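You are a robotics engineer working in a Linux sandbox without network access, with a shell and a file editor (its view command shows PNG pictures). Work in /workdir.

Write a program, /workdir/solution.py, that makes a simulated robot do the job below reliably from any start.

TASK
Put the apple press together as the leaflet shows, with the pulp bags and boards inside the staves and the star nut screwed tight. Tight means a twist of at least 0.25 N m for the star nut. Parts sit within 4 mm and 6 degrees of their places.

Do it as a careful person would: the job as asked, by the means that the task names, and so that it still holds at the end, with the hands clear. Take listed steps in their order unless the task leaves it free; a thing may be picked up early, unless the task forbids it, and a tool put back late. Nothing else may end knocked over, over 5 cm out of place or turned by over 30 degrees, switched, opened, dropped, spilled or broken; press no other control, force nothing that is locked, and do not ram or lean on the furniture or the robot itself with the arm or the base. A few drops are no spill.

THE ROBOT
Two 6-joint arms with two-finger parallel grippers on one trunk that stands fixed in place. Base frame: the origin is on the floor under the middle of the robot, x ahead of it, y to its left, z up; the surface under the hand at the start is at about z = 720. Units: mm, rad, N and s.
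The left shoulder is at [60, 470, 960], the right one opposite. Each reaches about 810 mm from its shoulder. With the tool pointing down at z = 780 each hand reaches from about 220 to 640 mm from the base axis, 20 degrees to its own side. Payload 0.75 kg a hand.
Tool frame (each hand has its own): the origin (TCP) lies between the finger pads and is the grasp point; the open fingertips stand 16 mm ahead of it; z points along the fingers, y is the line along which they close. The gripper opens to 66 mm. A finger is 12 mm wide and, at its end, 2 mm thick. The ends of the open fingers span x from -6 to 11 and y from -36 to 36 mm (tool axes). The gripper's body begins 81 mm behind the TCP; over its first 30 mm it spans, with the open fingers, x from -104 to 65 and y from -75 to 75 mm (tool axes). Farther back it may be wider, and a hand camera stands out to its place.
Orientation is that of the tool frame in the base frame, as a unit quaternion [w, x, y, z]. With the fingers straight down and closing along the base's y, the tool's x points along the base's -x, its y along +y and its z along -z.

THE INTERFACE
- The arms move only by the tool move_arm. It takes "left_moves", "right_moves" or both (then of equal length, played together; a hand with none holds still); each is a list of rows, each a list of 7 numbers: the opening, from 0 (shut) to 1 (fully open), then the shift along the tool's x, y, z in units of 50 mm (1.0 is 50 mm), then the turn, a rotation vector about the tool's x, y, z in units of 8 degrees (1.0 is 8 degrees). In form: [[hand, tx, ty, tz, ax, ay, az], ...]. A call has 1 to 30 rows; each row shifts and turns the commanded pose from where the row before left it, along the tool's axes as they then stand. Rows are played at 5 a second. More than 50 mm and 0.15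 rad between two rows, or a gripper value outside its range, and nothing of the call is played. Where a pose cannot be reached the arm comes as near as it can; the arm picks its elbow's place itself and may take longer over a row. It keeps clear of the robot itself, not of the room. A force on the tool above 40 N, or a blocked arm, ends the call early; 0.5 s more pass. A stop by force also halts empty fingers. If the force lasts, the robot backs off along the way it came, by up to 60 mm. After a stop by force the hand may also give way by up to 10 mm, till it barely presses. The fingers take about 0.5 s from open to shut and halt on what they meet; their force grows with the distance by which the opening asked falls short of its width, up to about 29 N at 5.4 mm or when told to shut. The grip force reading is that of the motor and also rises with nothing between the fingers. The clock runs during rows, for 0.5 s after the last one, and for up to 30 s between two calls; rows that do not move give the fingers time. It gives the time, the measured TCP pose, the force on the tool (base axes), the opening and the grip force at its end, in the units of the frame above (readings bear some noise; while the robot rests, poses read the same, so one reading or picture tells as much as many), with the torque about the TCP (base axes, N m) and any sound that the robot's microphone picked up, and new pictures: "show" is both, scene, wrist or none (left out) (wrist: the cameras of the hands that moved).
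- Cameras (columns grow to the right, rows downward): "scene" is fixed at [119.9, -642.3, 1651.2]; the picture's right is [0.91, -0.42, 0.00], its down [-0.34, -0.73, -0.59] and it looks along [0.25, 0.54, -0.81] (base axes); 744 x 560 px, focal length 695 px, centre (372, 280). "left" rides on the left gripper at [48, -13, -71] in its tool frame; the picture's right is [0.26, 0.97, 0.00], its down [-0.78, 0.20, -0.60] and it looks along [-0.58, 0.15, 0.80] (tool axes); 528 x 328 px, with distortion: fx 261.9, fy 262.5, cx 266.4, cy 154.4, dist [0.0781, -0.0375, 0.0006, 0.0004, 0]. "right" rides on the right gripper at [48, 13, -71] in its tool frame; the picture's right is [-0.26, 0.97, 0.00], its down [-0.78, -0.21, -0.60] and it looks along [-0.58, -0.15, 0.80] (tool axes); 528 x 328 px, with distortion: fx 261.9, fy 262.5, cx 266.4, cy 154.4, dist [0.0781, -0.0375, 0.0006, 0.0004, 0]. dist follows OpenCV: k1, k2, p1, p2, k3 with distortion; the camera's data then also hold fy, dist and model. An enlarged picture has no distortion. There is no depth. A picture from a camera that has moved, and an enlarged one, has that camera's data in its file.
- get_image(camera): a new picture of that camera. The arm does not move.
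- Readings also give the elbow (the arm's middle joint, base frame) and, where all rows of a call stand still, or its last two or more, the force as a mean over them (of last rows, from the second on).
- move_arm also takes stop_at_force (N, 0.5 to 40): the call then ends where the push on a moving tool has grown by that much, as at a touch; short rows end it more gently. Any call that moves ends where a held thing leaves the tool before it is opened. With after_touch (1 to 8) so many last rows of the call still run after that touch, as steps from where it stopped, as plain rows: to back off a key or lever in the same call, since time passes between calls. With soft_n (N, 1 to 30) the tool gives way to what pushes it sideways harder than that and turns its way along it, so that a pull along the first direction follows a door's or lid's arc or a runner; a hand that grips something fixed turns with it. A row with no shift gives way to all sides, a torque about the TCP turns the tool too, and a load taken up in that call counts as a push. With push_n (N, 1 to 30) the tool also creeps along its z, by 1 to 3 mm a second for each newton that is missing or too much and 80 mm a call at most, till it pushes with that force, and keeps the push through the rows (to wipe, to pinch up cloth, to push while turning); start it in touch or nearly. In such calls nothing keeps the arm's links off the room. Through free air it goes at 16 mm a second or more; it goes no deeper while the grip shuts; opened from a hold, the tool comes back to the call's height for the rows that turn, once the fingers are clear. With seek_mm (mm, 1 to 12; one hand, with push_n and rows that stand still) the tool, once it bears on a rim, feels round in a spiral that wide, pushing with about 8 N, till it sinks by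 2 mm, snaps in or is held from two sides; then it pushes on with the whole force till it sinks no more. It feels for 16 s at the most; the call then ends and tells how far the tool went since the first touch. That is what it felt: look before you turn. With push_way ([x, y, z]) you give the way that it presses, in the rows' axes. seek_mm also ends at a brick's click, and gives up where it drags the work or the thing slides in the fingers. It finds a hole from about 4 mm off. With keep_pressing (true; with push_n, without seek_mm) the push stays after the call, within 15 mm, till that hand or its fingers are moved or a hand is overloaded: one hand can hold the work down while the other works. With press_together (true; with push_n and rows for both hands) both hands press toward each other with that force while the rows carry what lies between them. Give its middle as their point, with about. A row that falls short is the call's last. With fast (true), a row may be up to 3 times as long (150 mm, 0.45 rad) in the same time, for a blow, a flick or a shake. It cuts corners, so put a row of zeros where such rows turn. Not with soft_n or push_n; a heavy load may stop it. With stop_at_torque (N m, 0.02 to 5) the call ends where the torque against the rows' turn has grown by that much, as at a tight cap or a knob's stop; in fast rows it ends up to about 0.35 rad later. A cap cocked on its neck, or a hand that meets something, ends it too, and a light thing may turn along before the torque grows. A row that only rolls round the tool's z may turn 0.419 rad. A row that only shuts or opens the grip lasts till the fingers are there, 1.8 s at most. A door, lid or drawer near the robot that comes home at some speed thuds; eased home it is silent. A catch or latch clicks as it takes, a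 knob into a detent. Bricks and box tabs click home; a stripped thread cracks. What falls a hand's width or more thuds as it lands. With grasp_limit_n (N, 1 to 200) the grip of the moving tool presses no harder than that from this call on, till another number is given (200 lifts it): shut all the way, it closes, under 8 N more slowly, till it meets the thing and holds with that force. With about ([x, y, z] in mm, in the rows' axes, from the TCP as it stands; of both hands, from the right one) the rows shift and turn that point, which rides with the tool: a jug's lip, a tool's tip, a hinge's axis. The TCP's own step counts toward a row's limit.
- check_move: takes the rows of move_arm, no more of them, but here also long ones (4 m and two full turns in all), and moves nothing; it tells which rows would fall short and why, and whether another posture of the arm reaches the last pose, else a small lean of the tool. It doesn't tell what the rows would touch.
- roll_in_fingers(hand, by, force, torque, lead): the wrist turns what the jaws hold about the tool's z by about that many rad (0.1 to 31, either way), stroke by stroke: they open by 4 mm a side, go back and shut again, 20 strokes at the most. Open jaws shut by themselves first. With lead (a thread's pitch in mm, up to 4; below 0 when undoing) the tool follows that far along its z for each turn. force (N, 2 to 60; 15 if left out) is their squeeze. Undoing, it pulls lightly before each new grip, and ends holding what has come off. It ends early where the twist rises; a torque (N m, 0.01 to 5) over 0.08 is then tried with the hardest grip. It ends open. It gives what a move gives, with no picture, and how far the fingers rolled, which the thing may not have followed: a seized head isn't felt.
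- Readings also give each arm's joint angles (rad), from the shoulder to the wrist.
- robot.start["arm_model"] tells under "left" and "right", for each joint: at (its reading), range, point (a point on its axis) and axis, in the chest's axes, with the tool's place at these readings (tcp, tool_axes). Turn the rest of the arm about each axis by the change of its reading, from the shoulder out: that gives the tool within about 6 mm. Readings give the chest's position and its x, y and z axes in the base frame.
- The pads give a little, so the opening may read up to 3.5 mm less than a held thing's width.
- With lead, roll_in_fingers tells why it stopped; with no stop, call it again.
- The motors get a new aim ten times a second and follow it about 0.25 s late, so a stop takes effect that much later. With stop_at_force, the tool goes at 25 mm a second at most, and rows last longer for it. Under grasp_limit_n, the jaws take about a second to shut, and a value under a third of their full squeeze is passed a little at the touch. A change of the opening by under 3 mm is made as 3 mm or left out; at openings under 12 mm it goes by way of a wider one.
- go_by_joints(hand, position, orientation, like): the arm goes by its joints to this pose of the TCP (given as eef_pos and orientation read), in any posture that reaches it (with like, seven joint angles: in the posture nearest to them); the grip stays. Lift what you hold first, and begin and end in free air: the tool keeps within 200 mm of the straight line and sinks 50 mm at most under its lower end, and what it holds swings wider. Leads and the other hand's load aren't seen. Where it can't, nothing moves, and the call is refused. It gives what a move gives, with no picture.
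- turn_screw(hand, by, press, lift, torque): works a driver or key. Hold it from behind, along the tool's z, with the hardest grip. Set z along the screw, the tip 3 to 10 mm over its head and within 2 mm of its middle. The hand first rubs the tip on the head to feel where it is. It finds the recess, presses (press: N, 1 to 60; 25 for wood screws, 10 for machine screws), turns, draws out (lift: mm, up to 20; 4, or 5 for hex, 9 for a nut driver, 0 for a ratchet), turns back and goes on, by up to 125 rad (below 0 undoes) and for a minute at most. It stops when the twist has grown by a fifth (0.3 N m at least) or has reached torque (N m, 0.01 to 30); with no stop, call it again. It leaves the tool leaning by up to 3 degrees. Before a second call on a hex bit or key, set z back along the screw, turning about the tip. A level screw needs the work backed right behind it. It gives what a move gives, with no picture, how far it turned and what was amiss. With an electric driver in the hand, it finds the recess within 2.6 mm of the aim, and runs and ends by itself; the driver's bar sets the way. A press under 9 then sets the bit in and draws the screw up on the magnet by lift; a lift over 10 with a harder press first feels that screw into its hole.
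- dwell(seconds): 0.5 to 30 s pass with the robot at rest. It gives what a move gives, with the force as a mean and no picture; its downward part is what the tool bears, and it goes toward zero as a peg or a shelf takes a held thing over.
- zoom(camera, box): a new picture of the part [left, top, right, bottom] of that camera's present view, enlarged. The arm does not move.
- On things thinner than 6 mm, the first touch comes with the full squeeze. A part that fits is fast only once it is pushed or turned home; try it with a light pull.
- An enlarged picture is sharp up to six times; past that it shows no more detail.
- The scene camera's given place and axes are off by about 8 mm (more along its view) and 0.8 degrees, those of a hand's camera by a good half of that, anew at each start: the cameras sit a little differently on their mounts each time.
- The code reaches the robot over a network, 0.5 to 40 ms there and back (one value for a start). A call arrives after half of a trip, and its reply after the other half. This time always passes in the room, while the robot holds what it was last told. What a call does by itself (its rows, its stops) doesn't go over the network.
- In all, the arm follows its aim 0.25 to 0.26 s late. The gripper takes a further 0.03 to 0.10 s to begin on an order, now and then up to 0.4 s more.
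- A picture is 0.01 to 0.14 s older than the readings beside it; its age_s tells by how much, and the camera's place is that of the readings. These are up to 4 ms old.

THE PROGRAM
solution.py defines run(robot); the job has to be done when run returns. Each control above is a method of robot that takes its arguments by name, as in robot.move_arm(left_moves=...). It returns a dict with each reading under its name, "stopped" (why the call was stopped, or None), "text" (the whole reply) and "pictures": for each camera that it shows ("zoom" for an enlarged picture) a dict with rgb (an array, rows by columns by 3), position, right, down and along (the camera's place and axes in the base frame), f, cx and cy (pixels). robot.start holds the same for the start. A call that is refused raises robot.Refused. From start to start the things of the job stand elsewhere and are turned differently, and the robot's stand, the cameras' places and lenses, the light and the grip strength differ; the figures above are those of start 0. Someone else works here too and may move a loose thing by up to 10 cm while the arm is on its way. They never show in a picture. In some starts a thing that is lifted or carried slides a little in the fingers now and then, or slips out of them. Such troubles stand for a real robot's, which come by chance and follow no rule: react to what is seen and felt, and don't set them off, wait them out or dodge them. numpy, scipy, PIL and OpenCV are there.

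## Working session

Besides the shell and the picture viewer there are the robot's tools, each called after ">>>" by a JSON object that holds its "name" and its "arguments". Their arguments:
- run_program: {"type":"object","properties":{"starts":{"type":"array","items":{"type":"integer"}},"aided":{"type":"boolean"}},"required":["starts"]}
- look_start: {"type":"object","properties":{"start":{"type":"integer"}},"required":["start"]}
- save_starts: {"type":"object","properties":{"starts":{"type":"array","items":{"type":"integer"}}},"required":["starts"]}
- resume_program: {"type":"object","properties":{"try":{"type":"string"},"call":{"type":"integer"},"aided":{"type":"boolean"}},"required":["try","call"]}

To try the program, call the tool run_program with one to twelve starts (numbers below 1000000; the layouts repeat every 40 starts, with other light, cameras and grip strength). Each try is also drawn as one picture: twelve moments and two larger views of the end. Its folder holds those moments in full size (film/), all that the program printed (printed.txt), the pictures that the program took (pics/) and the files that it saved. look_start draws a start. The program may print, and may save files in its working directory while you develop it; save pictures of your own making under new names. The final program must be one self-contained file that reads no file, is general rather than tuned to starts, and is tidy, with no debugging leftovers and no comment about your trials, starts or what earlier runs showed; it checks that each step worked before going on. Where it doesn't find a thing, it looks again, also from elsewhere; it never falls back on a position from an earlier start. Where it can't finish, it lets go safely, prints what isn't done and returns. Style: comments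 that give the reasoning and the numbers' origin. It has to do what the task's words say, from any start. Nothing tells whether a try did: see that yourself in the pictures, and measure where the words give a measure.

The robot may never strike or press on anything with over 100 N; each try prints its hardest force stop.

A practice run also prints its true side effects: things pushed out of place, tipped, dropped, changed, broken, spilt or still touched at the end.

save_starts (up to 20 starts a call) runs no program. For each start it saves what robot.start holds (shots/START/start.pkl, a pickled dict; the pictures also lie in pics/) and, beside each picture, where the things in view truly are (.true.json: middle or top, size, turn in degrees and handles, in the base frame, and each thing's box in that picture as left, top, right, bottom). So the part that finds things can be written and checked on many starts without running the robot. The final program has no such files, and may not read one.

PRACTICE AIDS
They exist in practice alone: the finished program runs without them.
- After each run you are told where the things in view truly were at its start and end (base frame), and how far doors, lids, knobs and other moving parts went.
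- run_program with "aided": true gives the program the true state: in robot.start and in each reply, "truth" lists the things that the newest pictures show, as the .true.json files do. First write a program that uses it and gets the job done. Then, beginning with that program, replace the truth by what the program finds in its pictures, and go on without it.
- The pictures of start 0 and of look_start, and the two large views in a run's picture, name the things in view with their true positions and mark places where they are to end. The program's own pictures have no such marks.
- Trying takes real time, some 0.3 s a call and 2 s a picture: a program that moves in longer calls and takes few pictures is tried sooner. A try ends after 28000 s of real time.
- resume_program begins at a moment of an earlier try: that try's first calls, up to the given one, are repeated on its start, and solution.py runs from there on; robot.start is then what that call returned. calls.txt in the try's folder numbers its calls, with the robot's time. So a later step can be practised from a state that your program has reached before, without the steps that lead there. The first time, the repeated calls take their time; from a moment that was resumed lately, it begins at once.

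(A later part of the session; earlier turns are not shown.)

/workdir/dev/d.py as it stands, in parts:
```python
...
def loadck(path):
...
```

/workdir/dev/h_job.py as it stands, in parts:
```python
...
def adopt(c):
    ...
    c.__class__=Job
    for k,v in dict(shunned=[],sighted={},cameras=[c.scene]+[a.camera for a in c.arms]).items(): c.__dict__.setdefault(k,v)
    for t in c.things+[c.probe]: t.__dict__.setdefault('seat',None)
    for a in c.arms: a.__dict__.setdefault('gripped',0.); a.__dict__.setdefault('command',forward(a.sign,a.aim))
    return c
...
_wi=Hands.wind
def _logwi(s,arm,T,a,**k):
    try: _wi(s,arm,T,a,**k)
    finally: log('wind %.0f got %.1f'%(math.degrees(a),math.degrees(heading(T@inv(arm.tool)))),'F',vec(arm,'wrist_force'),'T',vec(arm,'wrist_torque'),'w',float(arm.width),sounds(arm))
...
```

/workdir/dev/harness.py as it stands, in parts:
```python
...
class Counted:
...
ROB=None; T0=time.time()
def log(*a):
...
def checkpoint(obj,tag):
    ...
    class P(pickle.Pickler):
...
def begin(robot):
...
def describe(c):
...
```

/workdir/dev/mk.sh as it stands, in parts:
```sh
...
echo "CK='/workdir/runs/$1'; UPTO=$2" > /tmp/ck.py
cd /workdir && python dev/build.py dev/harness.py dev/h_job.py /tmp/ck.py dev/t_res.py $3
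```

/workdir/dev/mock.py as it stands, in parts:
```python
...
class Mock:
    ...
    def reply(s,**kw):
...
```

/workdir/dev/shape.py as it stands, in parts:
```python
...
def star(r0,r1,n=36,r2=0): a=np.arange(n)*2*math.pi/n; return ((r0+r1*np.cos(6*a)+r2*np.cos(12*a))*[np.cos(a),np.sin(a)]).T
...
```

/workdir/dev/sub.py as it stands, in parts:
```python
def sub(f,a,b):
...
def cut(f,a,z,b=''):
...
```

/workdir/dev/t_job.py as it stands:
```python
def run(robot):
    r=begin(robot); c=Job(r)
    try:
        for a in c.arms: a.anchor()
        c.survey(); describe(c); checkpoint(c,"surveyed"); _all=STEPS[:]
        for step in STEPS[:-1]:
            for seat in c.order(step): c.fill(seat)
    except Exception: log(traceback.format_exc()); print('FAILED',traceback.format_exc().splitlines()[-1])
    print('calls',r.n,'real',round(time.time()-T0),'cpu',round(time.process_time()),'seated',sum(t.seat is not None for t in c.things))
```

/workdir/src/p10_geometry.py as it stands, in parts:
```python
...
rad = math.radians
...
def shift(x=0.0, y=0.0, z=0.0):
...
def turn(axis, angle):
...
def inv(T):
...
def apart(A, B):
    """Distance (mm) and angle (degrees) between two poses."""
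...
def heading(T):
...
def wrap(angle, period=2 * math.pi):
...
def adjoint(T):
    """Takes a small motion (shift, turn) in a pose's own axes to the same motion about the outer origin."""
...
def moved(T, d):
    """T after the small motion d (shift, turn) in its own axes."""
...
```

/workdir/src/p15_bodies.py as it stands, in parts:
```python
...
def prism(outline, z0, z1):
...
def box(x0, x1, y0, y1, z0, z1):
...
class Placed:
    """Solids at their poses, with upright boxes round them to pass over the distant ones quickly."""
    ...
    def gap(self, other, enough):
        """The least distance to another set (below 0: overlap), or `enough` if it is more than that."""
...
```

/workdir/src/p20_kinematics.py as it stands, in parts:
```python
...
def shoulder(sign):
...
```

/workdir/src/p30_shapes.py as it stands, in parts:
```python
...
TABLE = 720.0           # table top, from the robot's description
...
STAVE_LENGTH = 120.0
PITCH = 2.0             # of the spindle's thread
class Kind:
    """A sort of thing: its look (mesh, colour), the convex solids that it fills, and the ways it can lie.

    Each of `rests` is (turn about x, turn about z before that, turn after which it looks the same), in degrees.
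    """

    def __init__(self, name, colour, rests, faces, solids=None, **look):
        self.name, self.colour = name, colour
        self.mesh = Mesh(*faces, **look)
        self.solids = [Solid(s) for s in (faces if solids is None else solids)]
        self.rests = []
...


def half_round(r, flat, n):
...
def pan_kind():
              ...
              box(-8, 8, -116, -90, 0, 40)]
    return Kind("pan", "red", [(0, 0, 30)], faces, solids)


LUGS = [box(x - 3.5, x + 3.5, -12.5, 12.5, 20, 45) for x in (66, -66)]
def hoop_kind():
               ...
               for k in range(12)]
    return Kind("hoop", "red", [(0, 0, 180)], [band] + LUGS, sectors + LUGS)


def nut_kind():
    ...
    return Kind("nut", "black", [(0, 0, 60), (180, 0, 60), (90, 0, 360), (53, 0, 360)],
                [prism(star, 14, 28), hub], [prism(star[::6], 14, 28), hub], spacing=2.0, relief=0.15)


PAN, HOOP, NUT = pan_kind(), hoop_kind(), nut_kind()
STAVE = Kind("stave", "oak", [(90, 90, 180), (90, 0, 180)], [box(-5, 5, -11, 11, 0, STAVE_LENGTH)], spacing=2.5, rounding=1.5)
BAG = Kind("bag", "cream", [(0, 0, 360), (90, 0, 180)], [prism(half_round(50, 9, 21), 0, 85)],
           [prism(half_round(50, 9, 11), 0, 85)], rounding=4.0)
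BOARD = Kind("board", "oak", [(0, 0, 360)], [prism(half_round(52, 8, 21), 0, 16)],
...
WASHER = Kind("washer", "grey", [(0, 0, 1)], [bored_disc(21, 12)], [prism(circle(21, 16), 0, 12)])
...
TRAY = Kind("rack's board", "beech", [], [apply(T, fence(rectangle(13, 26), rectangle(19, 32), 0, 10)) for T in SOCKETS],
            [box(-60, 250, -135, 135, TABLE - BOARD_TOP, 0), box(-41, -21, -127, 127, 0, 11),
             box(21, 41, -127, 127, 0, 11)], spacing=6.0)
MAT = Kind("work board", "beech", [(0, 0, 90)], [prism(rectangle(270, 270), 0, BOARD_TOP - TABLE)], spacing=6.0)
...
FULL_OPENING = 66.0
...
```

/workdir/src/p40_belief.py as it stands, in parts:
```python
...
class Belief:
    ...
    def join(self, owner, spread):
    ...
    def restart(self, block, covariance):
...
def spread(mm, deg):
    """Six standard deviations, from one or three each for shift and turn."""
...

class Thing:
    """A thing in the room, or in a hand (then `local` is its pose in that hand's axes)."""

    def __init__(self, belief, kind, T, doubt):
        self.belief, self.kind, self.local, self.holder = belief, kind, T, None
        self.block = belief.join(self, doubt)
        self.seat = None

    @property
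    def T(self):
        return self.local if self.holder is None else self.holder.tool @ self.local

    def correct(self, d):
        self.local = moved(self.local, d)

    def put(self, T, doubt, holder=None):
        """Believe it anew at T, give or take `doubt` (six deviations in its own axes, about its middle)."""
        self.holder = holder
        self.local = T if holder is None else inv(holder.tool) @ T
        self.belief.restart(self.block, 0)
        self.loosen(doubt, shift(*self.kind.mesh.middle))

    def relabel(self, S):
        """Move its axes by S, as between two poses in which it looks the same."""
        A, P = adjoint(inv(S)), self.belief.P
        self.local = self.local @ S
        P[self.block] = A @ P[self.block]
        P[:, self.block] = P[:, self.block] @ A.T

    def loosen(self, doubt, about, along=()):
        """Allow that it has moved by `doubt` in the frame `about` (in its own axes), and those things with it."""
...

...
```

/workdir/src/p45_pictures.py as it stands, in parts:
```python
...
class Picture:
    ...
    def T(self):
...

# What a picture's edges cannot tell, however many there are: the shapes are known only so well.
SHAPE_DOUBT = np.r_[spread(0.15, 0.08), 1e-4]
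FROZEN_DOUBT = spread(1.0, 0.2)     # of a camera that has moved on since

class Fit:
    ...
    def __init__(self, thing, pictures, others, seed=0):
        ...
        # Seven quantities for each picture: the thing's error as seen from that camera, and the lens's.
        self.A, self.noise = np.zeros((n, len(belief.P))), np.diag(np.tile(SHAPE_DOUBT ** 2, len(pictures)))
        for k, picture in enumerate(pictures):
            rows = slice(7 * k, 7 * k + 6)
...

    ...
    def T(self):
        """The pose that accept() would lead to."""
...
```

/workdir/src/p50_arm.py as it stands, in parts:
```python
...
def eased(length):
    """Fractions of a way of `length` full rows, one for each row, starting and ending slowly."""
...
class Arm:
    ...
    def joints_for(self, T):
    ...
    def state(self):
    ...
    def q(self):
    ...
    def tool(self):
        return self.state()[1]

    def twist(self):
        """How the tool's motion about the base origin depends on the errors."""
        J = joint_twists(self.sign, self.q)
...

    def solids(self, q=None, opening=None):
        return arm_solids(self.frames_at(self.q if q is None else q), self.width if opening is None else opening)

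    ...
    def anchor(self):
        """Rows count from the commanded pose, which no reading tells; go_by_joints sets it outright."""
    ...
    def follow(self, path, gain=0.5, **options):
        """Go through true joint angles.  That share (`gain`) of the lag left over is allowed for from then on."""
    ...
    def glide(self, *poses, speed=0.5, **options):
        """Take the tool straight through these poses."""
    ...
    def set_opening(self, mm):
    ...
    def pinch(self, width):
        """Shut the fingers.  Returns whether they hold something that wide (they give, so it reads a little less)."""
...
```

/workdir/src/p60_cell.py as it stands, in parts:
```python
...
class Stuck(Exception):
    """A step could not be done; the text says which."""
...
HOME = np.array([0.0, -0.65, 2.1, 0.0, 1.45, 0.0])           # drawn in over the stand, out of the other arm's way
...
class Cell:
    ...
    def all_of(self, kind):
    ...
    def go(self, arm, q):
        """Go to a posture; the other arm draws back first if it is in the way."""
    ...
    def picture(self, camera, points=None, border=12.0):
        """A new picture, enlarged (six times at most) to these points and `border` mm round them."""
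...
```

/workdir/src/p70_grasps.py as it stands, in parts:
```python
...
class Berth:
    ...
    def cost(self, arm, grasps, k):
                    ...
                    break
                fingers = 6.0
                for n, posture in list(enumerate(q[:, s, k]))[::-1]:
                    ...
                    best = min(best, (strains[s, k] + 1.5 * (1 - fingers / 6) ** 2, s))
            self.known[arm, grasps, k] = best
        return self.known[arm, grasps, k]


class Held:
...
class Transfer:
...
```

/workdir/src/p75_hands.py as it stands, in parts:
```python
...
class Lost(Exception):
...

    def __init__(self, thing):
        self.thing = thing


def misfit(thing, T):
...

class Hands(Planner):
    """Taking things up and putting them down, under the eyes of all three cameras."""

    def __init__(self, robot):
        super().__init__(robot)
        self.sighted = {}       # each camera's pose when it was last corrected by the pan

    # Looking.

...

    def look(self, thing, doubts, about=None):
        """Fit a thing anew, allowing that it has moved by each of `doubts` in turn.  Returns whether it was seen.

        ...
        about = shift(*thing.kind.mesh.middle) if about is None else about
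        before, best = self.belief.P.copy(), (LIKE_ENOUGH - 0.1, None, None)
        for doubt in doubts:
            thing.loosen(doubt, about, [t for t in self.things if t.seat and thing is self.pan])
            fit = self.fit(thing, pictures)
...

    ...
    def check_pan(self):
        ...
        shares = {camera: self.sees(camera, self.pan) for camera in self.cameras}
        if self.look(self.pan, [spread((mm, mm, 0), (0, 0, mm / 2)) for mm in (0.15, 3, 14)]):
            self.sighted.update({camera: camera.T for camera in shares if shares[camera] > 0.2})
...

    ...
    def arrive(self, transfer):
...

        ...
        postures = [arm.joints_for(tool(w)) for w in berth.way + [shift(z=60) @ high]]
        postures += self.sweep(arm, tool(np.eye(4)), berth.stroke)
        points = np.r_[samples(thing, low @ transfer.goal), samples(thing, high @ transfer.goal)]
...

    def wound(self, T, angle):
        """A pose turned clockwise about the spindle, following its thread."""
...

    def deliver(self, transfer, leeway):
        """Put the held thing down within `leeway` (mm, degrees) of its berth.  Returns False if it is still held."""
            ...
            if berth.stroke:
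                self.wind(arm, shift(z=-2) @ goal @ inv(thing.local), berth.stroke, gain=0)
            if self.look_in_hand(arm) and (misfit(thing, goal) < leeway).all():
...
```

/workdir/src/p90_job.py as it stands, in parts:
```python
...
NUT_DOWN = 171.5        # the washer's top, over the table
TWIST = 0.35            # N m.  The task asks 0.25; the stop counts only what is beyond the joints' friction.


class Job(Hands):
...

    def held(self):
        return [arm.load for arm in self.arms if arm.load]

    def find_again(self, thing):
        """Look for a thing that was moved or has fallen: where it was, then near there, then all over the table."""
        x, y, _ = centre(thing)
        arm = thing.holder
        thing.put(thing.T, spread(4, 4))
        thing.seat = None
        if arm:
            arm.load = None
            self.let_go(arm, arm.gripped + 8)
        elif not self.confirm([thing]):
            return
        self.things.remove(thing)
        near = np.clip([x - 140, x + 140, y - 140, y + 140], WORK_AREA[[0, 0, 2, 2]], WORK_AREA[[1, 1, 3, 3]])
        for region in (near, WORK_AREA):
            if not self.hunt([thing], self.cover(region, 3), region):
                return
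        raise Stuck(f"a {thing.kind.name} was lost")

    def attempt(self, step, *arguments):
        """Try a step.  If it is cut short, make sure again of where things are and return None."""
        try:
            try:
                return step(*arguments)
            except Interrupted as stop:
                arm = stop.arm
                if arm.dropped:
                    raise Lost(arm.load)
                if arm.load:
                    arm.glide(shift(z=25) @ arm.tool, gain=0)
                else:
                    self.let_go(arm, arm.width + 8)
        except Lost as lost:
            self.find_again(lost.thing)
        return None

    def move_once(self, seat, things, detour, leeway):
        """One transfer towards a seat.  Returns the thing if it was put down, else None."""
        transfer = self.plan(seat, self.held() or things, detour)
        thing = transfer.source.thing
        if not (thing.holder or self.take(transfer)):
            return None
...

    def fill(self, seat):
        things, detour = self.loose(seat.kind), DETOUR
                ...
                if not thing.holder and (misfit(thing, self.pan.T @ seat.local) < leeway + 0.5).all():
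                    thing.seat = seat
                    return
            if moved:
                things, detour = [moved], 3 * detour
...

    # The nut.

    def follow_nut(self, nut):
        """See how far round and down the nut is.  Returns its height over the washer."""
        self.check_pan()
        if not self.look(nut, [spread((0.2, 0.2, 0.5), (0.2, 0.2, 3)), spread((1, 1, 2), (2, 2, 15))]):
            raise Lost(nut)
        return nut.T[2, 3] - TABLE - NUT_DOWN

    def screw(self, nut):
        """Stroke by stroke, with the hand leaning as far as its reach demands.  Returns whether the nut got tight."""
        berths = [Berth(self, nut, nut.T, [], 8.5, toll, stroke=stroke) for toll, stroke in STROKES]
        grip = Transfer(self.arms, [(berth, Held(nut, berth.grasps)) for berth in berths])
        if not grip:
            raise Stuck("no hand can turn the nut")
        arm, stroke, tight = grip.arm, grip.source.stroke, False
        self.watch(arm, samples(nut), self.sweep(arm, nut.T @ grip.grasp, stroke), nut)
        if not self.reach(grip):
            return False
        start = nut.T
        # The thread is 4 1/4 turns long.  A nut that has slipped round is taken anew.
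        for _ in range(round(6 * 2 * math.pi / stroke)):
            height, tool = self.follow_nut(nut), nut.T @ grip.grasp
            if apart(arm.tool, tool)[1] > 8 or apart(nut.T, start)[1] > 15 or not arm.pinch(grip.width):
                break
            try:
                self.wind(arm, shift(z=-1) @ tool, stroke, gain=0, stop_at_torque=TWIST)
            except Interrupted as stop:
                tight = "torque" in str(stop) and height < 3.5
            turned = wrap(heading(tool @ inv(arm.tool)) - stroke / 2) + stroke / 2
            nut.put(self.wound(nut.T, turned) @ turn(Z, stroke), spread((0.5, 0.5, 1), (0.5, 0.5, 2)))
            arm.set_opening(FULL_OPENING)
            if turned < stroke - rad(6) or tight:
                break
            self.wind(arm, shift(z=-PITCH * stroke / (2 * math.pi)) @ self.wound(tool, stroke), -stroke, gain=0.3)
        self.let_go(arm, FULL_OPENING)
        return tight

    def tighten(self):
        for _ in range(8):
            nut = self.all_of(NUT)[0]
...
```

```bash
cd /workdir; cat runs/026_start0/printed.txt runs/037_start0/printed.txt; grep -c . runs/026_start0/calls.txt; awk '{print $2,$3}' runs/026_start0/calls.txt | head -3; cut -c1-60 runs/026_start0/calls.txt | sed -n '1,3p;750,753p'; du -sh runs; df -h /workdir | tail -1; grep -E "plan|FILLED|deliver|arrive|LOST" runs/026_start0/log.txt | cut -c1-170 | head -40
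```

```text
calls 753 real 998 cpu 45 seated 19
753
0.8 s
1.5 s
4.8 s
1 0.8 s go_by_joints
2 1.5 s go_by_joints
3 4.8 s move_arm
750 990.2 s zoom
751 990.3 s zoom
752 990.3 s zoom
753 990.7 s get_image
1.3G	runs
/dev/vda        252G  3.0G   79G   4% /
 208   299 plan board0 right [ 518.83 -242.49  736.97] -> board0 [449.09 -39.64 835.37] cost 1.53 tilt 16 w 40.79 way [25.02  0.06 26.98]
 228   326 arrive True off [-0.01 -0.53  5.15] [-0.1   0.03 -0.26] grasp off 0.7 mm 2.4 deg
 233   330 deliver True off [-0.33 -0.47  2.39] [ 0.07  0.45 -0.19]
 236     0 FILLED board0 misfit 0.9 mm 1.2 deg truth-belief (array([ 0.86, -0.15, -1.99]), 0.0, 0)
 236     0 plan board6 right [ 599.64 -386.81  734.08] -> board6 [449.22 -39.55 835.36] cost 1.54 tilt 24 w 42.35 way [-24.98  -0.1   27.02]
 252   354 arrive True off [-0.57 -0.46  6.42] [-0.25 -0.07 -0.15] grasp off 1.9 mm 0.7 deg
 257   359 deliver True off [ 0.28 -0.73  2.27] [-0.3   0.09 -0.23]
 260     0 FILLED board6 misfit 1.4 mm 0.6 deg truth-belief None
 260     0 plan stave4 left [386.17 340.74 788.94] -> stave4 [501.75  -8.85 750.37] cost 2.13 tilt 48 w 10.00 way [19.05 11.02 55.  ]
 277   383 arrive True off [-0.21  0.16 22.05] [-0.01  0.18 -0.04] grasp off 1.8 mm 1.7 deg
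 284   393 deliver False off [22.14 -1.09 55.28] [-0.44  0.09  0.05]
 284   393 plan stave4 left held -> stave4 [501.78  -8.91 750.39] cost 1.24 tilt 49 w 9.80 way [19.05 11.02 55.  ]
 295   402 arrive True off [-0.08  0.36 23.26] [ 0.05 -0.18 -0.05] grasp off 1.3 mm 0.5 deg
 301   408 deliver True off [-0.06 -0.87 -0.63] [-0.58  0.05  0.05]
 305     0 FILLED stave4 misfit 0.4 mm 0.3 deg truth-belief (array([ 0.19, -0.03,  0.72]), 29.0, 0)
 305     0 plan stave3 right [332.88 118.47 788.95] -> stave3 [510.05 -39.35 750.37] cost 1.52 tilt 24 w 10.00 way [  9.1  -22.01  54.98]
 320     0 arrive True off [-0.35 -0.73 21.86] [ 0.12  0.42 -0.41] grasp off 1.3 mm 0.6 deg
 325   447 deliver True off [-0.7   0.31 -1.12] [ 0.08  0.21 -0.3 ]
 328     0 FILLED stave3 misfit 0.6 mm 0.5 deg truth-belief (array([0.49, 0.37, 0.84]), 0.0, 0)
 328     0 plan stave5 left [324.21 338.3  788.91] -> stave5 [479.37  13.27 750.42] cost 1.04 tilt 16 w 10.00 way [10.97 19.05 55.01]
 350   484 arrive True off [ 0.6   0.1  22.97] [ 0.18 -0.02 -0.2 ] grasp off 2.4 mm 2.5 deg
 357   494 deliver False off [-22.98  -2.64  56.78] [-1.16 -0.1   0.09]
 357   494 plan stave5 left held -> stave5 [479.38  13.27 750.38] cost 0.73 tilt 14 w 9.80 way [10.98 19.05 55.01]
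 366     0 arrive True off [-0.44 -0.04 23.02] [ 0.21  0.1  -0.18] grasp off 0.7 mm 2.2 deg
 372   507 deliver True off [-0.65  1.6   0.21] [ 0.78  0.09 -0.25]
 376     0 FILLED stave5 misfit 0.5 mm 1.3 deg truth-belief (array([-0.39, -0.92,  0.53]), 239.0, 0)
 376     0 plan stave2 right [331.15 162.44 788.94] -> stave2 [502.04 -69.93 750.32] cost 1.54 tilt 40 w 10.00 way [ 19.13 -10.98  54.98]
 394     0 arrive True off [ 0.47  0.3  21.92] [-0.03 -0.02  0.26] grasp off 0.6 mm 0.6 deg
 401   548 deliver True off [-0.19 -1.08 -1.03] [-0.48 -0.36  0.33]
 404     0 FILLED stave2 misfit 1.4 mm 0.6 deg truth-belief (array([-1.38,  1.26,  2.21]), -29.0, 0)
 404     0 plan stave1 right [394.83 120.91 788.98] -> stave1 [479.84 -92.26 750.32] cost 1.56 tilt 32 w 10.00 way [ 11.1  -19.05  54.98]
 425   590 arrive True off [ 0.61 -0.08 21.96] [-0.19 -0.23 -0.14] grasp off 1.5 mm 0.8 deg
 432   595 deliver True off [ 0.19  0.56 -0.36] [ 0.28 -0.34  0.03]
 437     0 FILLED stave1 misfit 0.3 mm 0.3 deg truth-belief (array([ 0.43,  0.33, -0.32]), -60.0, 0)
 437     0 plan stave0 right [393.1  164.88 788.97] -> stave0 [ 449.34 -100.56  750.31] cost 1.48 tilt 56 w 10.00 way [  0.12 -22.04  54.98]
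 462   638 arrive True off [-0.16 -0.08 23.98] [-0.29  0.05 -0.04] grasp off 1.5 mm 0.6 deg
 468   644 deliver True off [-0.57  0.07 -0.34] [-0.3  -0.27  0.  ]
 471     0 FILLED stave0 misfit 0.5 mm 0.1 deg truth-belief (array([-0.22,  0.4 ,  0.12]), -89.0, 0)
 471     0 plan stave7 left [387.9  296.78 788.95] -> stave7 [418.44  13.27 750.37] cost 0.98 tilt 8 w 22.00 way [-11.03  18.97  55.02]
 491     0 arrive True off [-0.03  0.87 22.71] [ 0.02 -0.02  0.11] grasp off 0.3 mm 0.5 deg
```

```bash
cd /workdir; cat > /tmp/e.py <<'EOF'
exec(open('/workdir/dev/sub.py').read())
# per-kind doubt
sub('src/p30_shapes.py','''    Each of `rests` is (turn about x, turn about z before that, turn after which it looks the same), in degrees.
    """

    def __init__(self, name, colour, rests, faces, solids=None, **look):
        self.name, self.colour = name, colour
''','''    Each of `rests` is (turn about x, turn about z before that, turn after which it looks the same), in degrees.
    The mesh is true to about `vague` mm, which no number of edges in a picture can make up for.
    """

    def __init__(self, name, colour, rests, faces, solids=None, vague=0.3, **look):
        self.name, self.colour, self.vague = name, colour, vague
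''')
sub('src/p30_shapes.py','return Kind("pan", "red", [(0, 0, 30)], faces, solids)','return Kind("pan", "red", [(0, 0, 30)], faces, solids, vague=0.15)')
sub('src/p30_shapes.py','[band] + LUGS, sectors + LUGS)','[band] + LUGS, sectors + LUGS, vague=0.4)')
sub('src/p30_shapes.py','''                [prism(star, 14, 28), hub], [prism(star[::6], 14, 28), hub], spacing=2.0, relief=0.15)''','''                [prism(star, 14, 28), hub], [prism(star[::6], 14, 28), hub], vague=0.6, spacing=2.0, relief=0.15)''')
sub('src/p30_shapes.py','''STAVE = Kind("stave", "oak", [(90, 90, 180), (90, 0, 180)], [box(-5, 5, -11, 11, 0, STAVE_LENGTH)], spacing=2.5, rounding=1.5)''','''STAVE = Kind("stave", "oak", [(90, 90, 180), (90, 0, 180)], [box(-5, 5, -11, 11, 0, STAVE_LENGTH)],
             vague=0.2, spacing=2.5, rounding=1.5)''')
sub('src/p30_shapes.py','''[prism(half_round(50, 9, 11), 0, 85)], rounding=4.0)''','''[prism(half_round(50, 9, 11), 0, 85)], vague=0.6, rounding=4.0)''')
sub('src/p45_pictures.py','''# What a picture's edges cannot tell, however many there are: the shapes are known only so well.
SHAPE_DOUBT = np.r_[spread(0.15, 0.08), 1e-4]
''','')
sub('src/p45_pictures.py','''        self.A, self.noise = np.zeros((n, len(belief.P))), np.diag(np.tile(SHAPE_DOUBT ** 2, len(pictures)))
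''','''        vague = np.r_[spread(thing.kind.vague, thing.kind.vague / 2), 1e-4]
        self.A, self.noise = np.zeros((n, len(belief.P))), np.diag(np.tile(vague ** 2, len(pictures)))
''')
# look: least likeness
sub('src/p75_hands.py','''    def look(self, thing, doubts, about=None):''','''    def look(self, thing, doubts, about=None, least=LIKE_ENOUGH - 0.05):''')
sub('src/p75_hands.py','(LIKE_ENOUGH - 0.1, None, None)','(least - 0.05, None, None)')
sub('src/p75_hands.py','''        if self.look(self.pan, [spread((mm, mm, 0), (0, 0, mm / 2)) for mm in (0.15, 3, 14)]):''','''        # Filled, it shows mostly faint edges: its likeness is then about 0.3, and under 0.1 if it is 3 mm off.
        if self.look(self.pan, [spread((mm, mm, 0), (0, 0, mm / 2)) for mm in (0.15, 3, 14)], least=0.2):''')
cut('src/p75_hands.py','    def wound(self, T, angle):','    def deliver(','''    def sweep(self, arm, T, nut, angle):
        """Postures all through a stroke from the tool pose T, and drawn back from those."""
        return [arm.joints_for(wound(T, nut, a) @ shift(z=z))
                for a in np.arange(0, angle + 0.01, rad(30)) for z in (0, -BACK)]

    def wind(self, arm, T, nut, angle, pace=7, **options):
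        """Take the tool from pose T round a nut at that pose, at so many degrees a row."""
        poses = [wound(T, nut, angle * share) for share in eased(abs(angle) / rad(pace))]
        arm.follow(list(arm.joints_for(np.array(poses))), **options)

''')
sub('src/p75_hands.py','''class Hands(Planner):''','''def wound(T, nut, angle):
    """The pose T as it is carried along when a nut at the pose `nut` is turned clockwise down its thread."""
    x, y = nut[:2, 3]
    return shift(x, y, -PITCH * angle / (2 * math.pi)) @ turn(Z, -angle) @ shift(-x, -y) @ T


class Hands(Planner):''')
sub('src/p75_hands.py','self.sweep(arm, tool(np.eye(4)), berth.stroke)','self.sweep(arm, tool(np.eye(4)), transfer.goal, berth.stroke)')
sub('src/p75_hands.py','self.wind(arm, shift(z=-2) @ goal @ inv(thing.local), berth.stroke, gain=0)','self.wind(arm, shift(z=-2) @ goal @ inv(thing.local), goal, berth.stroke, gain=0)')
cut('src/p90_job.py','    def find_again(self, thing):','    def move_once(','''    def find_again(self, thing):
        """Look for a thing that was moved or has fallen: where it was, then near there, then all over the table."""
        x, y, _ = centre(thing)
        arm = thing.holder
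        thing.put(thing.T, spread(4, 4))
        thing.seat = None
        if arm:
            arm.load = None
            self.let_go(arm, arm.gripped + 8)
        elif thing in self.things and not self.confirm([thing]):
            return
        self.things = [t for t in self.things if t is not thing]
        near = np.clip([x - 140, x + 140, y - 140, y + 140], WORK_AREA[[0, 0, 2, 2]], WORK_AREA[[1, 1, 3, 3]])
        for region in (near, WORK_AREA):
            if not self.hunt([thing], self.cover(region, 3), region):
                return
        raise Stuck(f"a {thing.kind.name} was lost")

    def draw_off(self, arm):
        """Get an arm that was stopped off whatever it has met."""
        if arm.dropped:
            raise Lost(arm.load)
        if arm.load:
            arm.glide(shift(z=25) @ arm.tool, gain=0)
        else:
            self.let_go(arm, arm.width + 8)

    def attempt(self, step, *arguments):
        """Try a step.  If it is cut short, make sure again of where things are and return None."""
        try:
            return step(*arguments)
        except (Interrupted, Lost) as trouble:
            troubles = [trouble]
        for _ in range(6):
            try:
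                if isinstance(troubles[-1], Lost):
                    self.find_again(troubles[-1].thing)
                else:
                    self.draw_off(troubles[-1].arm)
                troubles.pop()
            except (Interrupted, Lost) as trouble:
                troubles = [t for t in troubles if isinstance(t, Lost)] + [trouble]
            if not troubles:
                return None
        raise Stuck("one mishap led to another")

''')
cut('src/p90_job.py','    # The nut.',None,'''    # The nut.

    def follow_nut(self, nut):
        """See how far round and down the nut is.  Returns its height over the washer."""
        if not self.look(nut, [spread((0.5, 0.5, 1), (0.3, 0.3, 4)), spread(3, (2, 2, 15))]):
            raise Lost(nut)
        return nut.T[2, 3] - TABLE - NUT_DOWN

    def proves_tight(self, arm, nut):
        """Turn on by 2 degrees at a time, some 0.2 N m each on a tight nut, till the twist itself reads enough."""
        start = arm.tool
        for k in range(8):
            self.wind(arm, wound(start, nut.T, rad(2 * k)), nut.T, rad(2), gain=0)
            if arm.reply[arm.name + "_wrist_torque"][2] > PROOF:
                return True
        return False

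    def screw(self, nut):
        """Stroke by stroke, with the hand leaning as far as its reach demands.  Returns whether the nut got tight."""
        berths = [Berth(self, nut, nut.T, [], 8.5, toll, stroke=stroke) for toll, stroke in STROKES]
        grip = Transfer(self.arms, [(berth, Held(nut, berth.grasps)) for berth in berths])
        if not grip:
            raise Stuck("no hand can turn the nut")
        arm, stroke, tight = grip.arm, grip.source.stroke, False
        self.watch(arm, samples(nut), self.sweep(arm, nut.T @ grip.grasp, nut.T, stroke), nut)
        if not self.reach(grip):
            return False
        start = nut.T
        # The thread is 4 1/4 turns long.  A nut that has slipped round is taken anew.
        for _ in range(round(6 * 2 * math.pi / stroke)):
            height, tool = self.follow_nut(nut), nut.T @ grip.grasp
            if apart(arm.tool, tool)[1] > 8 or apart(nut.T, start)[1] > 15 or not arm.pinch(grip.width):
                break
            try:
                # A stop takes effect a row late, so the last turns are slow lest the whole press be turned.
                self.wind(arm, shift(z=-1) @ tool, nut.T, stroke, 7 if height > 3 else 4.5, gain=0, stop_at_torque=TWIST)
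            except Interrupted as stop:
                tight = "torque" in str(stop) and height < 4 and self.proves_tight(arm, nut)
                arm.anchor()
            turned = wrap(heading(tool @ inv(arm.tool)) - stroke / 2) + stroke / 2
            nut.put(wound(nut.T, nut.T, turned) @ turn(Z, stroke), spread((0.5, 0.5, 1), (0.5, 0.5, 2)))
            arm.set_opening(FULL_OPENING)
            if turned < stroke - rad(6) or tight:
                break
            end = shift(z=-PITCH * stroke / (2 * math.pi)) @ wound(tool, nut.T, stroke)
            self.wind(arm, end, nut.T, -stroke, gain=0.3)
        self.let_go(arm, FULL_OPENING)
        return tight

    def tighten(self):
        for _ in range(8):
            nut = self.all_of(NUT)[0]
            if not nut.seat:
                self.fill(NUT_SEAT)
            if self.attempt(self.screw, nut):
                self.tight = True
                return
        raise Stuck("the nut would not come tight")

    # The whole job.

    def open_seats(self, seats):
        return [seat for seat in seats if all(thing.seat is not seat for thing in self.things)]

    def work(self):
        for arm in self.arms:
            arm.anchor()
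        self.survey()
        for step in STEPS:
            for seat in self.order(self.open_seats(step)):
                self.fill(seat)
        self.tighten()

    def undone(self):
        names = [seat.kind.name for step in STEPS for seat in self.open_seats(step)]
        parts = [f"put in {names.count(name)} x {name}" for name in dict.fromkeys(names)]
        return ", ".join(parts + ["screw the nut tight"] * (not self.tight))

    def put_aside(self, thing):
        """Stand a held thing on the table, or failing that let it go as low down as its arm can bring it."""
        for _ in range(3):
            if thing.holder:
                source, = self.sources([thing])
                transfer = Transfer(self.arms, [(source, station) for station in self.stations(thing)[::5]])
                if transfer:
                    self.attempt(self.deliver, transfer, (30, 30))

    def withdraw(self):
        """Leave with empty hands, clear of the work."""
        for thing in self.held():
            self.put_aside(thing)
        for arm in sorted(self.arms, key=lambda a: np.linalg.norm(a.tool[:3, 3] - shoulder(a.sign))):
            self.go(arm, HOME)


def run(robot):
    job = Job(robot)
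    for step in (job.work, job.withdraw):
        try:
            step()
        except (Stuck, Lost, Interrupted, robot.Refused) as trouble:
            print("Stopped:", trouble)
    print("Not done: " + job.undone() if job.undone() else "The press is put together and its nut is tight.")
''')
sub('src/p90_job.py','''TWIST = 0.35            # N m.  The task asks 0.25; the stop counts only what is beyond the joints' friction.
''','''TWIST = 0.35            # N m.  The task asks 0.25; the stop counts only what is beyond the joints' friction.
PROOF = 0.6             # N m as read, of which up to 0.2 is the joints' friction.  At 1.2 the whole press turns.
''')
sub('src/p90_job.py','''    def held(self):''','''    def __init__(self, robot):
        super().__init__(robot)
        self.tight = False

    def held(self):''')
sub('src/p75_hands.py','''    def __init__(self, thing):
        self.thing = thing
''','''    def __init__(self, thing):
        super().__init__(f"a {thing.kind.name} is not where it was")
        self.thing = thing
''')
sub('dev/h_job.py','''def _logwi(s,arm,T,a,**k):
    try: _wi(s,arm,T,a,**k)''','''def _logwi(s,arm,T,n,a,*p,**k):
    try: _wi(s,arm,T,n,a,*p,**k)''')
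sub('dev/h_job.py','dict(shunned=[],sighted={},','dict(shunned=[],sighted={},tight=False,')
open('/workdir/dev/t_job.py','w').write('''_sv=Survey.survey
def _logsv(s): _sv(s); describe(s); checkpoint(s,"surveyed")
Survey.survey=_logsv
def finish(c,work):
    for step in (work,c.withdraw):
        try: step()
        except Exception: log(traceback.format_exc()); print('FAILED',traceback.format_exc().splitlines()[-1])
    print('calls',ROB.n,'real',round(time.time()-T0),'cpu',round(time.process_time()),'undone:',c.undone())
def run(robot):
    c=Job(begin(robot)); finish(c,c.work)
''')
EOF
python /tmp/e.py && python dev/build.py dev/harness.py dev/h_job.py dev/t_job.py && (time timeout 550 python dev/m.py 0); tail -5 /tmp/mock0/log.txt | cut -c1-200
```

```text
2565 lines
FAILED Stuck: no way was found to bring a washer to its place
calls 687 real 110 cpu 142 undone: put in 1 x washer, put in 1 x nut, screw the nut tight
    r=f(self,*a,**k); log(name,*fmt(self,r,*a,**k)); return r
  File "/workdir/solution.py", line 1958, in plan
    raise Stuck(f"no way was found to bring a {seat.kind.name} to its place")
Stuck: no way was found to bring a washer to its place

real	1m50.448s
user	2m21.690s
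sys	0m0.815s
```

```bash
cd /workdir; grep -vE "  fit|bring" /tmp/mock0/log.txt | tail -32 | cut -c1-200; grep -E "washer" /tmp/mock0/log.txt | head -5 | cut -c1-200; cat dev/mock.py | head -70
```

```text
 658   690 order block0
 658   690 plan block0 right [ 416.32 -190.99  743.17] -> block0 [453.92 -35.95 850.59] cost 0.13 tilt 8 w 56.00 way [-0.02  0.04 81.  ]
 667   704 take True width 53.75 of 56.00
 675   717 arrive True off [ 0.06 -0.47 52.22] [-0.1   0.16 -0.06] grasp off 0.3 mm 0.3 deg
 676   718 sink 38.00 off [-0.26 -0.89 38.38] [-0.11  0.12  0.02] F [0 0 0]
 676   718 enter True off [-0.26 -0.89 38.38] [-0.11  0.12  0.02] F [0 0 0]
 677   721 sink -1.00 off [ 0.41 -0.72  8.16] [ 0.46 -0.61  0.27] F [0 0 0]
 678   723 sink -2.00 off [ 0.77 -0.52  1.99] [ 0.7  -0.88  0.26] F [0 0 0]
 682   725 deliver True off [ 0.96 -0.43  1.94] [ 0.72 -0.88  0.28]
 685   725 FILLED block0 misfit 0.6 mm 1.3 deg truth-belief None
 685   725 CHECKPOINT block0
 685   725 order washer0
 685   725 Traceback (most recent call last):
  File "/workdir/solution.py", line 2561, in finish
    try: step()
         ~~~~^^
  File "/workdir/solution.py", line 2383, in work
    self.fill(seat)
    ~~~~~~~~~^^^^^^
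  File "/workdir/solution.py", line 2513, in _logfill
    _fill(s,seat); th=[t for t in s.things if t.seat is seat][0]
    ~~~~~^^^^^^^^
  File "/workdir/solution.py", line 2304, in fill
    moved = self.attempt(self.move_once, seat, things, detour, leeway)
  File "/workdir/solution.py", line 2271, in attempt
    return step(*arguments)
  File "/workdir/solution.py", line 2289, in move_once
    transfer = self.plan(seat, self.held() or things, detour)
  File "/workdir/solution.py", line 2477, in g
    r=f(self,*a,**k); log(name,*fmt(self,r,*a,**k)); return r
  File "/workdir/solution.py", line 1958, in plan

  68   105 candidates washer 0.66 (297,-148) l1
  75   111   fit 45 washer r like 0.73 score 0.81 col 1.00 n 105 surp 0.5 moved [ 0.21 -0.31 -1.56] [ 0.72 -0.24 -0.02]
  80   114   fit 49 washer r like 0.77 score 0.82 col 1.00 n 103 surp 0.6 moved [-0.3   0.04 -0.37] [ 0.1   0.39 -0.07]
  93   126 confirm ['hoop', 'bag', 'bag', 'block', 'nut', 'washer', 'board', 'board'] false: []
  93   126 washer [ 296.82 -148.45  726.01] z 720.01 lean 0.03 yaw 0.03
# offline stand-in for the robot: kinematics with lag and offsets, flat-shaded pictures, things stick to shut fingers
import pickle,json,time
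COL=dict(red=(165,25,35),oak=(175,120,55),cream=(215,205,160),walnut=(105,65,38),grey=(130,132,138),black=(42,42,48),white=(240,240,240),yellow=(170,160,40),wood=(195,150,95))
class Refused(Exception): pass
class Mock:
    Refused=Refused
    def __init__(s,n,layout=None,seed=0,err=1.0):
        s.start=pickle.load(open(f'/workdir/shots/{n}/start.pkl','rb')); s.rng=np.random.default_rng(seed); s.t=0; s.calls=0; s.A={}; s.hits=[]
        s.tr=json.load(open(f'/workdir/shots/{n}/pics/000_scene.true.json'))['things']; s.start['truth']=s.tr
        for k in('left','right'):
            q=read_joints(s.start,k); sg=1 if k=='right' else -1
            s.A[k]=dict(sg=sg,q=q,cmd=forward(sg,q),w=66.,off=s.rng.normal(size=6)*OFFSET_DOUBT*.7*err,held=None,
                mount=moved(inv(forward(sg,q))@camera_pose(s.start['pictures'][k]),s.rng.normal(size=6)*spread(3,.4)*err))
        s.scene=moved(camera_pose(s.start['pictures']['scene']),s.rng.normal(size=6)*spread(6,.6)*err)
        s.things=[[k,T.copy()] for k,T in (layout or [])]
    def tool(s,k): a=s.A[k]; return forward(a['sg'],a['q']+a['off'])
    def reply(s,**kw):
        s.calls+=1; r=dict(stopped=None,text='',t=s.t,pictures={},truth=s.tr)
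        for k,a in s.A.items():
            r[k+'_joint angles']=np.insert(np.round(a['q']/COUNT)*COUNT,2,0).round(3).tolist(); r[k+'_width']=a['w']; r[k+'_wrist_force']=[0,0,0]; r[k+'_wrist_torque']=[0,0,0]; r[k+'_finger_force']=0
        r.update(kw); return r
    def servo(s,k):
        a=s.A[k]; qc=inverse(a['sg'],a['cmd'])
        if apart(forward(a['sg'],qc),a['cmd'])[0]>1: print('MOCK unreachable',k)
        g=weight_torques(a['sg'],qc); f=(FRICTION+LOAD_FRICTION*abs(g))*1.1; mid=qc+DROOP*g*1.1; a['q']=np.clip(a['q'],mid-f,mid+f)
        if a['held']: a['held'][0][1]=s.tool(k)@a['held'][1]
    def go_by_joints(s,hand,position,orientation,like=None):
        w,x,y,z=orientation; s.A[hand]['cmd']=pose(position,Rotation.from_quat([x,y,z,w]).as_matrix()); s.servo(hand); s.t+=1.5; return s.reply()
    def jaws(s,k,w):
        a=s.A[k]; T=s.tool(k)
        if a['held'] and w>a['w']+0.5: a['held']=None
        if w<a['w'] and not a['held']:
            for th in s.things:
                if th[0].name in('pan','rack','leaflet','mat','cloth'): continue
                ys=np.arange(-a['w']/2,a['w']/2,0.25); P=apply(inv(th[1])@T,np.c_[0*ys+3,ys,0*ys+11]); ins=np.zeros(len(ys),bool)
                for so in th[0].solids: ins|=((P@so.normals.T-(so.normals*so.quads[:,0]).sum(1))<0).all(1)
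                if ins.any() and np.ptp(ys[ins])>w:
                    for b in s.A.values():
                        if b['held'] and b['held'][0] is th: b['held']=None
                    th[1]=T@shift(y=-(ys[ins].min()+ys[ins].max())/2)@inv(T)@th[1]; a['held']=(th,inv(T)@th[1]); a['w']=np.ptp(ys[ins])-1; break
        if not a['held']: a['w']=w
    def move_arm(s,left_moves=None,right_moves=None,**kw):
        for k,rows in(('left',left_moves),('right',right_moves)):
            if rows is None: continue
            assert 1<=len(rows)<=30; json.dumps(rows); a=s.A[k]
            for r in rows:
                r=np.array(r); assert 0<=r[0]<=1 and np.linalg.norm(r[1:4])<=1.0001 and np.linalg.norm(r[4:])*rad(8)<=0.15,r
                a['cmd']=a['cmd']@pose(r[1:4]*50,rot(r[4:]*rad(8))); s.servo(k); s.jaws(k,r[0]*66); s.t+=.2
        s.t+=.5; return s.reply()
    def dwell(s,seconds): s.t+=seconds; return s.reply()
    def get_image(s,camera): return s.reply()
    def zoom(s,camera,box):
        json.dumps(box); p=s.start['pictures'][camera]; H,W=p['rgb'].shape[:2]; z=W/(box[2]-box[0]); f=p['f']*z; c=np.array([(p['cx']-box[0])*z,(p['cy']-box[1])*z])
        V=inv(s.scene if camera=='scene' else s.tool(camera)@s.A[camera]['mount']); S=2
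        B=[(k.mesh,T,COL[k.colour]) for k,T in s.things]+[(so,T,(25,25,28)) for a in s.A.values() for so,T in arm_solids(link_frames(a['sg'],a['q']+a['off']),a['w']) if so is not CAMERA_HOUSING]
        zb=np.zeros((H*S,W*S),np.float32); im=np.zeros((H*S,W*S,3),np.uint8)+np.uint8([140,170,195]); L=unit([.3,.5,.8])
        for m,T,col in B:
            C=V@T; Q=apply(C,m.quads); N=m.normals@C[:3,:3].T; d=(N*Q[:,0]).sum(1); sh=.62+.38*(m.normals@T[:3,:3].T@L); U=(Q[...,:2]/np.maximum(Q[...,2:],1)*f+c)*S-.5
            lo=np.maximum(U.min(1),0).astype(int); hi=np.minimum(U.max(1)+1,[W*S,H*S]).astype(int)
            for i in np.flatnonzero((d<0)&(Q[...,2].min(1)>3)&(hi>lo).all(1)):
                (x0,y0),(x1,y1)=lo[i],hi[i]; k=np.zeros((y1-y0,x1-x0),np.uint8); cv2.fillConvexPoly(k,np.round((U[i]-lo[i])*16).astype(np.int32),1,8,4)
                iz=(N[i,0]*(((np.arange(x0,x1)+.5)/S-c[0])/f)[None]+N[i,1]*(((np.arange(y0,y1)+.5)/S-c[1])/f)[:,None]+N[i,2])/d[i]
                k=(k>0)&(iz>zb[y0:y1,x0:x1]); zb[y0:y1,x0:x1][k]=iz[k]; im[y0:y1,x0:x1][k]=np.array(col)*sh[i]
        im=(cv2.resize(im,(W,H),interpolation=cv2.INTER_AREA)+s.rng.normal(size=(H,W,3))*1.5).clip(0,255).astype(np.uint8)
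        return s.reply(pictures=dict(zoom=dict(rgb=im,f=f,cx=c[0],cy=c[1])))
```

```bash
cd /workdir; cat > /tmp/a.py <<'EOF'
exec(open('/workdir/dev/d.py').read())
c=loadck('/tmp/mock0/ck_685.pkl')
w=c.all_of(WASHER)[0]; print(w.T[:3,3],[ (t.kind.name,t.T[:3,3],math.degrees(heading(t.T))) for t in c.all_of(MAT)+c.all_of(TRAY)])
s=c.sources([w])[0]; print(Transfer(c.arms,[(s,Held(w,s.grasps))]).cost)
T=c.berths(WASHER_SEAT,w); print(len(T)); print(Transfer(c.arms,[(Held(w,s.grasps),t) for t in T]).cost)
for t in c.things:
    if t.seat: print(t.kind.name,misfit(t,c.pan.T@t.seat.local),t.T[2,3])
print(c.level_at(*w.T[:2,3],1),c.level_at(*w.T[:2,3],22))
EOF
python /tmp/a.py; grep -E "washer|work board" runs/026_start0/log.txt | head -12 | cut -c1-180
```

```text
[ 297.43 -147.22  720.  ] [('work board', array([ 427.19, -308.27,  720.03]), 89.9525282701673), ("rack's board", array([363.05, 231.91, 729.77]), 2.2010270165465338)]
0.6108372988332473
2
inf
stave [0.99 0.81] 749.1442561254261
stave [0.35 0.36] 749.10703342957
stave [1.31 1.89] 748.4241719260798
stave [1.22 0.36] 748.2392623527212
stave [1.34 1.54] 748.7985004865155
stave [1.19 1.38] 749.0000292104152
stave [0.54 1.14] 750.9265425299866
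stave [1.55 0.1 ] 750.1203752021692
stave [1.03 0.5 ] 749.1301050241307
stave [0.65 0.35] 749.481667873005
stave [0.7  0.95] 749.1227251489689
stave [0.4  0.44] 749.2254869735596
hoop [0.07 0.12] 851.6666339834097
bag [1.87 1.45] 749.1272149735695
bag [2.23 1.19] 747.7901399257023
block [0.64 1.27] 852.4578724626457
board [0.11 0.17] 833.4884892736081
board [0.59 0.23] 833.2775085288908
720.0 720.0
 724     0 order washer0
 724     0 plan washer0 right [ 293.01 -151.35  725.94] -> washer0 [449.27 -39.52 879.91] cost 1.31 tilt 8 w 42.00 way [ 0.05 -0.03 52.5 ]
 728     0   fit 105 washer sr like 0.52 score 0.68 col 0.72 n 168 surp 1.5 moved [-0.63  0.49  0.25] [-0.   -0.2   0.79]
 739     0   fit 106 washer lr like 0.53 score 0.71 col 0.80 n 166 surp 1.0 moved [-0.36  0.18  0.21] [0.11 0.31 0.01]
 742     0   fit 107 washer lr like 0.57 score 0.71 col 0.77 n 167 surp 0.6 moved [-0.07 -0.05  0.01] [-0.06  0.21  0.05]
 747     0   fit 108 washer lr like 0.51 score 0.71 col 0.72 n 127 surp 0.7 moved [-0.04 -0.02  0.11] [ 0.02  0.14 -0.04]
 752     0   fit 109 washer slr like 0.52 score 0.72 col 0.79 n 172 surp 2.5 moved [ 0.04 -0.14 -0.39] [-0.38  0.12  0.03]
 753     0 FILLED washer0 misfit 0.9 mm 0.2 deg truth-belief None
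 753     0 CHECKPOINT washer0
```

```bash
cd /workdir; grep -n "holder" src/*.py | cut -c1-150; cat > /tmp/e.py <<'EOF'
exec(open('/workdir/dev/sub.py').read())
cut('src/p40_belief.py','class Thing:','    def relabel(','''class Thing:
    """A thing in the room.  If a hand or the pan carries it, `local` is its pose in that one's axes."""

    def __init__(self, belief, kind, T, doubt):
        self.belief, self.kind, self.local, self.carrier = belief, kind, T, None
        self.block = belief.join(self, doubt)
        self.seat = None

    @property
    def T(self):
        return self.local if self.carrier is None else self.carrier.T @ self.local

    @property
    def holder(self):
        """The arm that holds it, if any."""
        return None if isinstance(self.carrier, Thing) else self.carrier

    def correct(self, d):
        self.local = moved(self.local, d)

    def put(self, T, doubt, carrier=None):
        """Believe it anew at T, give or take `doubt` (six deviations in its own axes, about its middle)."""
        self.carrier = carrier
        self.local = T if carrier is None else inv(carrier.T) @ T
        self.belief.restart(self.block, 0)
        self.loosen(doubt, shift(*self.kind.mesh.middle))

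''')
cut('src/p40_belief.py','    def loosen(','    def solids(','''    def loosen(self, doubt, about):
        """Allow that it has moved by `doubt` in the frame `about`, which is given in its own axes."""
        A = adjoint(about) * doubt
        self.belief.P[self.block, self.block] += A @ A.T

    def twist(self):
        """How its motion about the base origin depends on the errors."""
        A = np.zeros((6, len(self.belief.P))) if self.carrier is None else self.carrier.twist()
        A[:, self.block] = adjoint(self.T)
        return A

''')
sub('src/p50_arm.py','''        return self.state()[1]
''','''        return self.state()[1]

    T = tool        # as the carrier of a thing
''')
sub('src/p75_hands.py','thing.loosen(doubt, about, [t for t in self.things if t.seat and thing is self.pan])','thing.loosen(doubt, about)')
sub('src/p90_job.py','''                    thing.seat = seat
                    return
''','''                    return self.settle(thing, seat)
''')
sub('src/p90_job.py','''    def fill(self, seat):''','''    def settle(self, thing, seat):
        """From now on it goes with the pan.  What it rests on tells its height and level better than a picture."""
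        x, y, _ = centre(thing)
        middle = thing.kind.mesh.middle
        level = shift(x, y, TABLE + seat.local[2, 3] + middle[2]) @ turn(Z, heading(thing.T)) @ shift(*-middle)
        thing.put(level, spread(0.8, 0.8), self.pan)
        thing.seat = seat

    def fill(self, seat):''')
cut('src/p70_grasps.py','                fingers = 6.0','            self.known[arm, grasps, k] = best','''                fingers, rest = 6.0, 8.0        # clearances that are enough; much less is only a last resort
                for n, posture in list(enumerate(q[:, s, k]))[::-1]:
                    solids = arm.solids(posture, min(width + 2 * self.room * (n >= len(self.way)), FULL_OPENING))
                    fingers = Placed(solids[:2]).gap(self.obstacles, fingers)
                    rest = Placed(solids[2:]).gap(self.obstacles, rest) if fingers > 0 else 0
                    if rest < 5:
                        break
                else:
                    cramped = 1.5 * (1 - fingers / 6) ** 2 + 3 * max(0, 1 - fingers) + (8 - rest)
                    best = min(best, (strains[s, k] + cramped, s))
''')
sub('src/p90_job.py','''            nut.put(wound(nut.T, nut.T, turned) @ turn(Z, stroke), spread((0.5, 0.5, 1), (0.5, 0.5, 2)))''','''            nut.put(wound(nut.T, nut.T, turned) @ turn(Z, stroke), spread((0.5, 0.5, 1), (0.5, 0.5, 2)), self.pan)''')
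sub('dev/h_job.py',"    for t in c.things+[c.probe]: t.__dict__.setdefault('seat',None)\n","    for t in c.things+[c.probe]: t.__dict__.setdefault('seat',None); t.__dict__.setdefault('carrier',t.__dict__.pop('holder',None))\n")
EOF
python /tmp/e.py && python dev/build.py dev/harness.py dev/h_job.py dev/t_job.py && (time timeout 550 python dev/m.py 0); grep -vE "  fit|bring" /tmp/mock0/log.txt | tail -12 | cut -c1-200
```

```text
src/p40_belief.py:53:        self.belief, self.kind, self.local, self.holder = belief, kind, T, None
src/p40_belief.py:59:        return self.local if self.holder is None else self.holder.tool @ self.local
src/p40_belief.py:64:    def put(self, T, doubt, holder=None):
src/p40_belief.py:66:        self.holder = holder
src/p40_belief.py:67:        self.local = T if holder is None else inv(holder.tool) @ T
src/p40_belief.py:87:        A = np.zeros((6, len(self.belief.P))) if self.holder is None else self.holder.twist()
src/p60_cell.py:54:        pairs += [s for thing in self.things if thing not in but and thing.holder is None for s in thing.solids()]
src/p70_grasps.py:125:        return np.full(len(grasps.poses), 0 if self.thing.holder in (arm, None) else np.inf)
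src/p74_plans.py:57:            if thing.holder:
src/p74_plans.py:58:                sources.append(Held(thing, GRASPS[thing.kind].only(inv(thing.local), thing.holder.width + 1)))
src/p74_plans.py:105:        others = Placed([s for t in self.things if t is not thing and not t.holder
src/p90_job.py:23:        arm = thing.holder
src/p90_job.py:70:        if not (thing.holder or self.take(transfer)):
src/p90_job.py:85:                if not thing.holder and (misfit(thing, self.pan.T @ seat.local) < leeway + 0.5).all():
src/p90_job.py:173:            if thing.holder:
2579 lines
FAILED Stuck: the nut would not come tight
calls 855 real 115 cpu 151 undone: screw the nut tight
 853   905 screw False
 853   905 Traceback (most recent call last):
  File "/workdir/solution.py", line 2575, in finish
    try: step()
         ~~~~^^
  File "/workdir/solution.py", line 2398, in work
    self.tighten()
    ~~~~~~~~~~~~^^
  File "/workdir/solution.py", line 2384, in tighten
    raise Stuck("the nut would not come tight")
Stuck: the nut would not come tight

real	1m55.545s
user	2m30.687s
sys	0m0.731s
```

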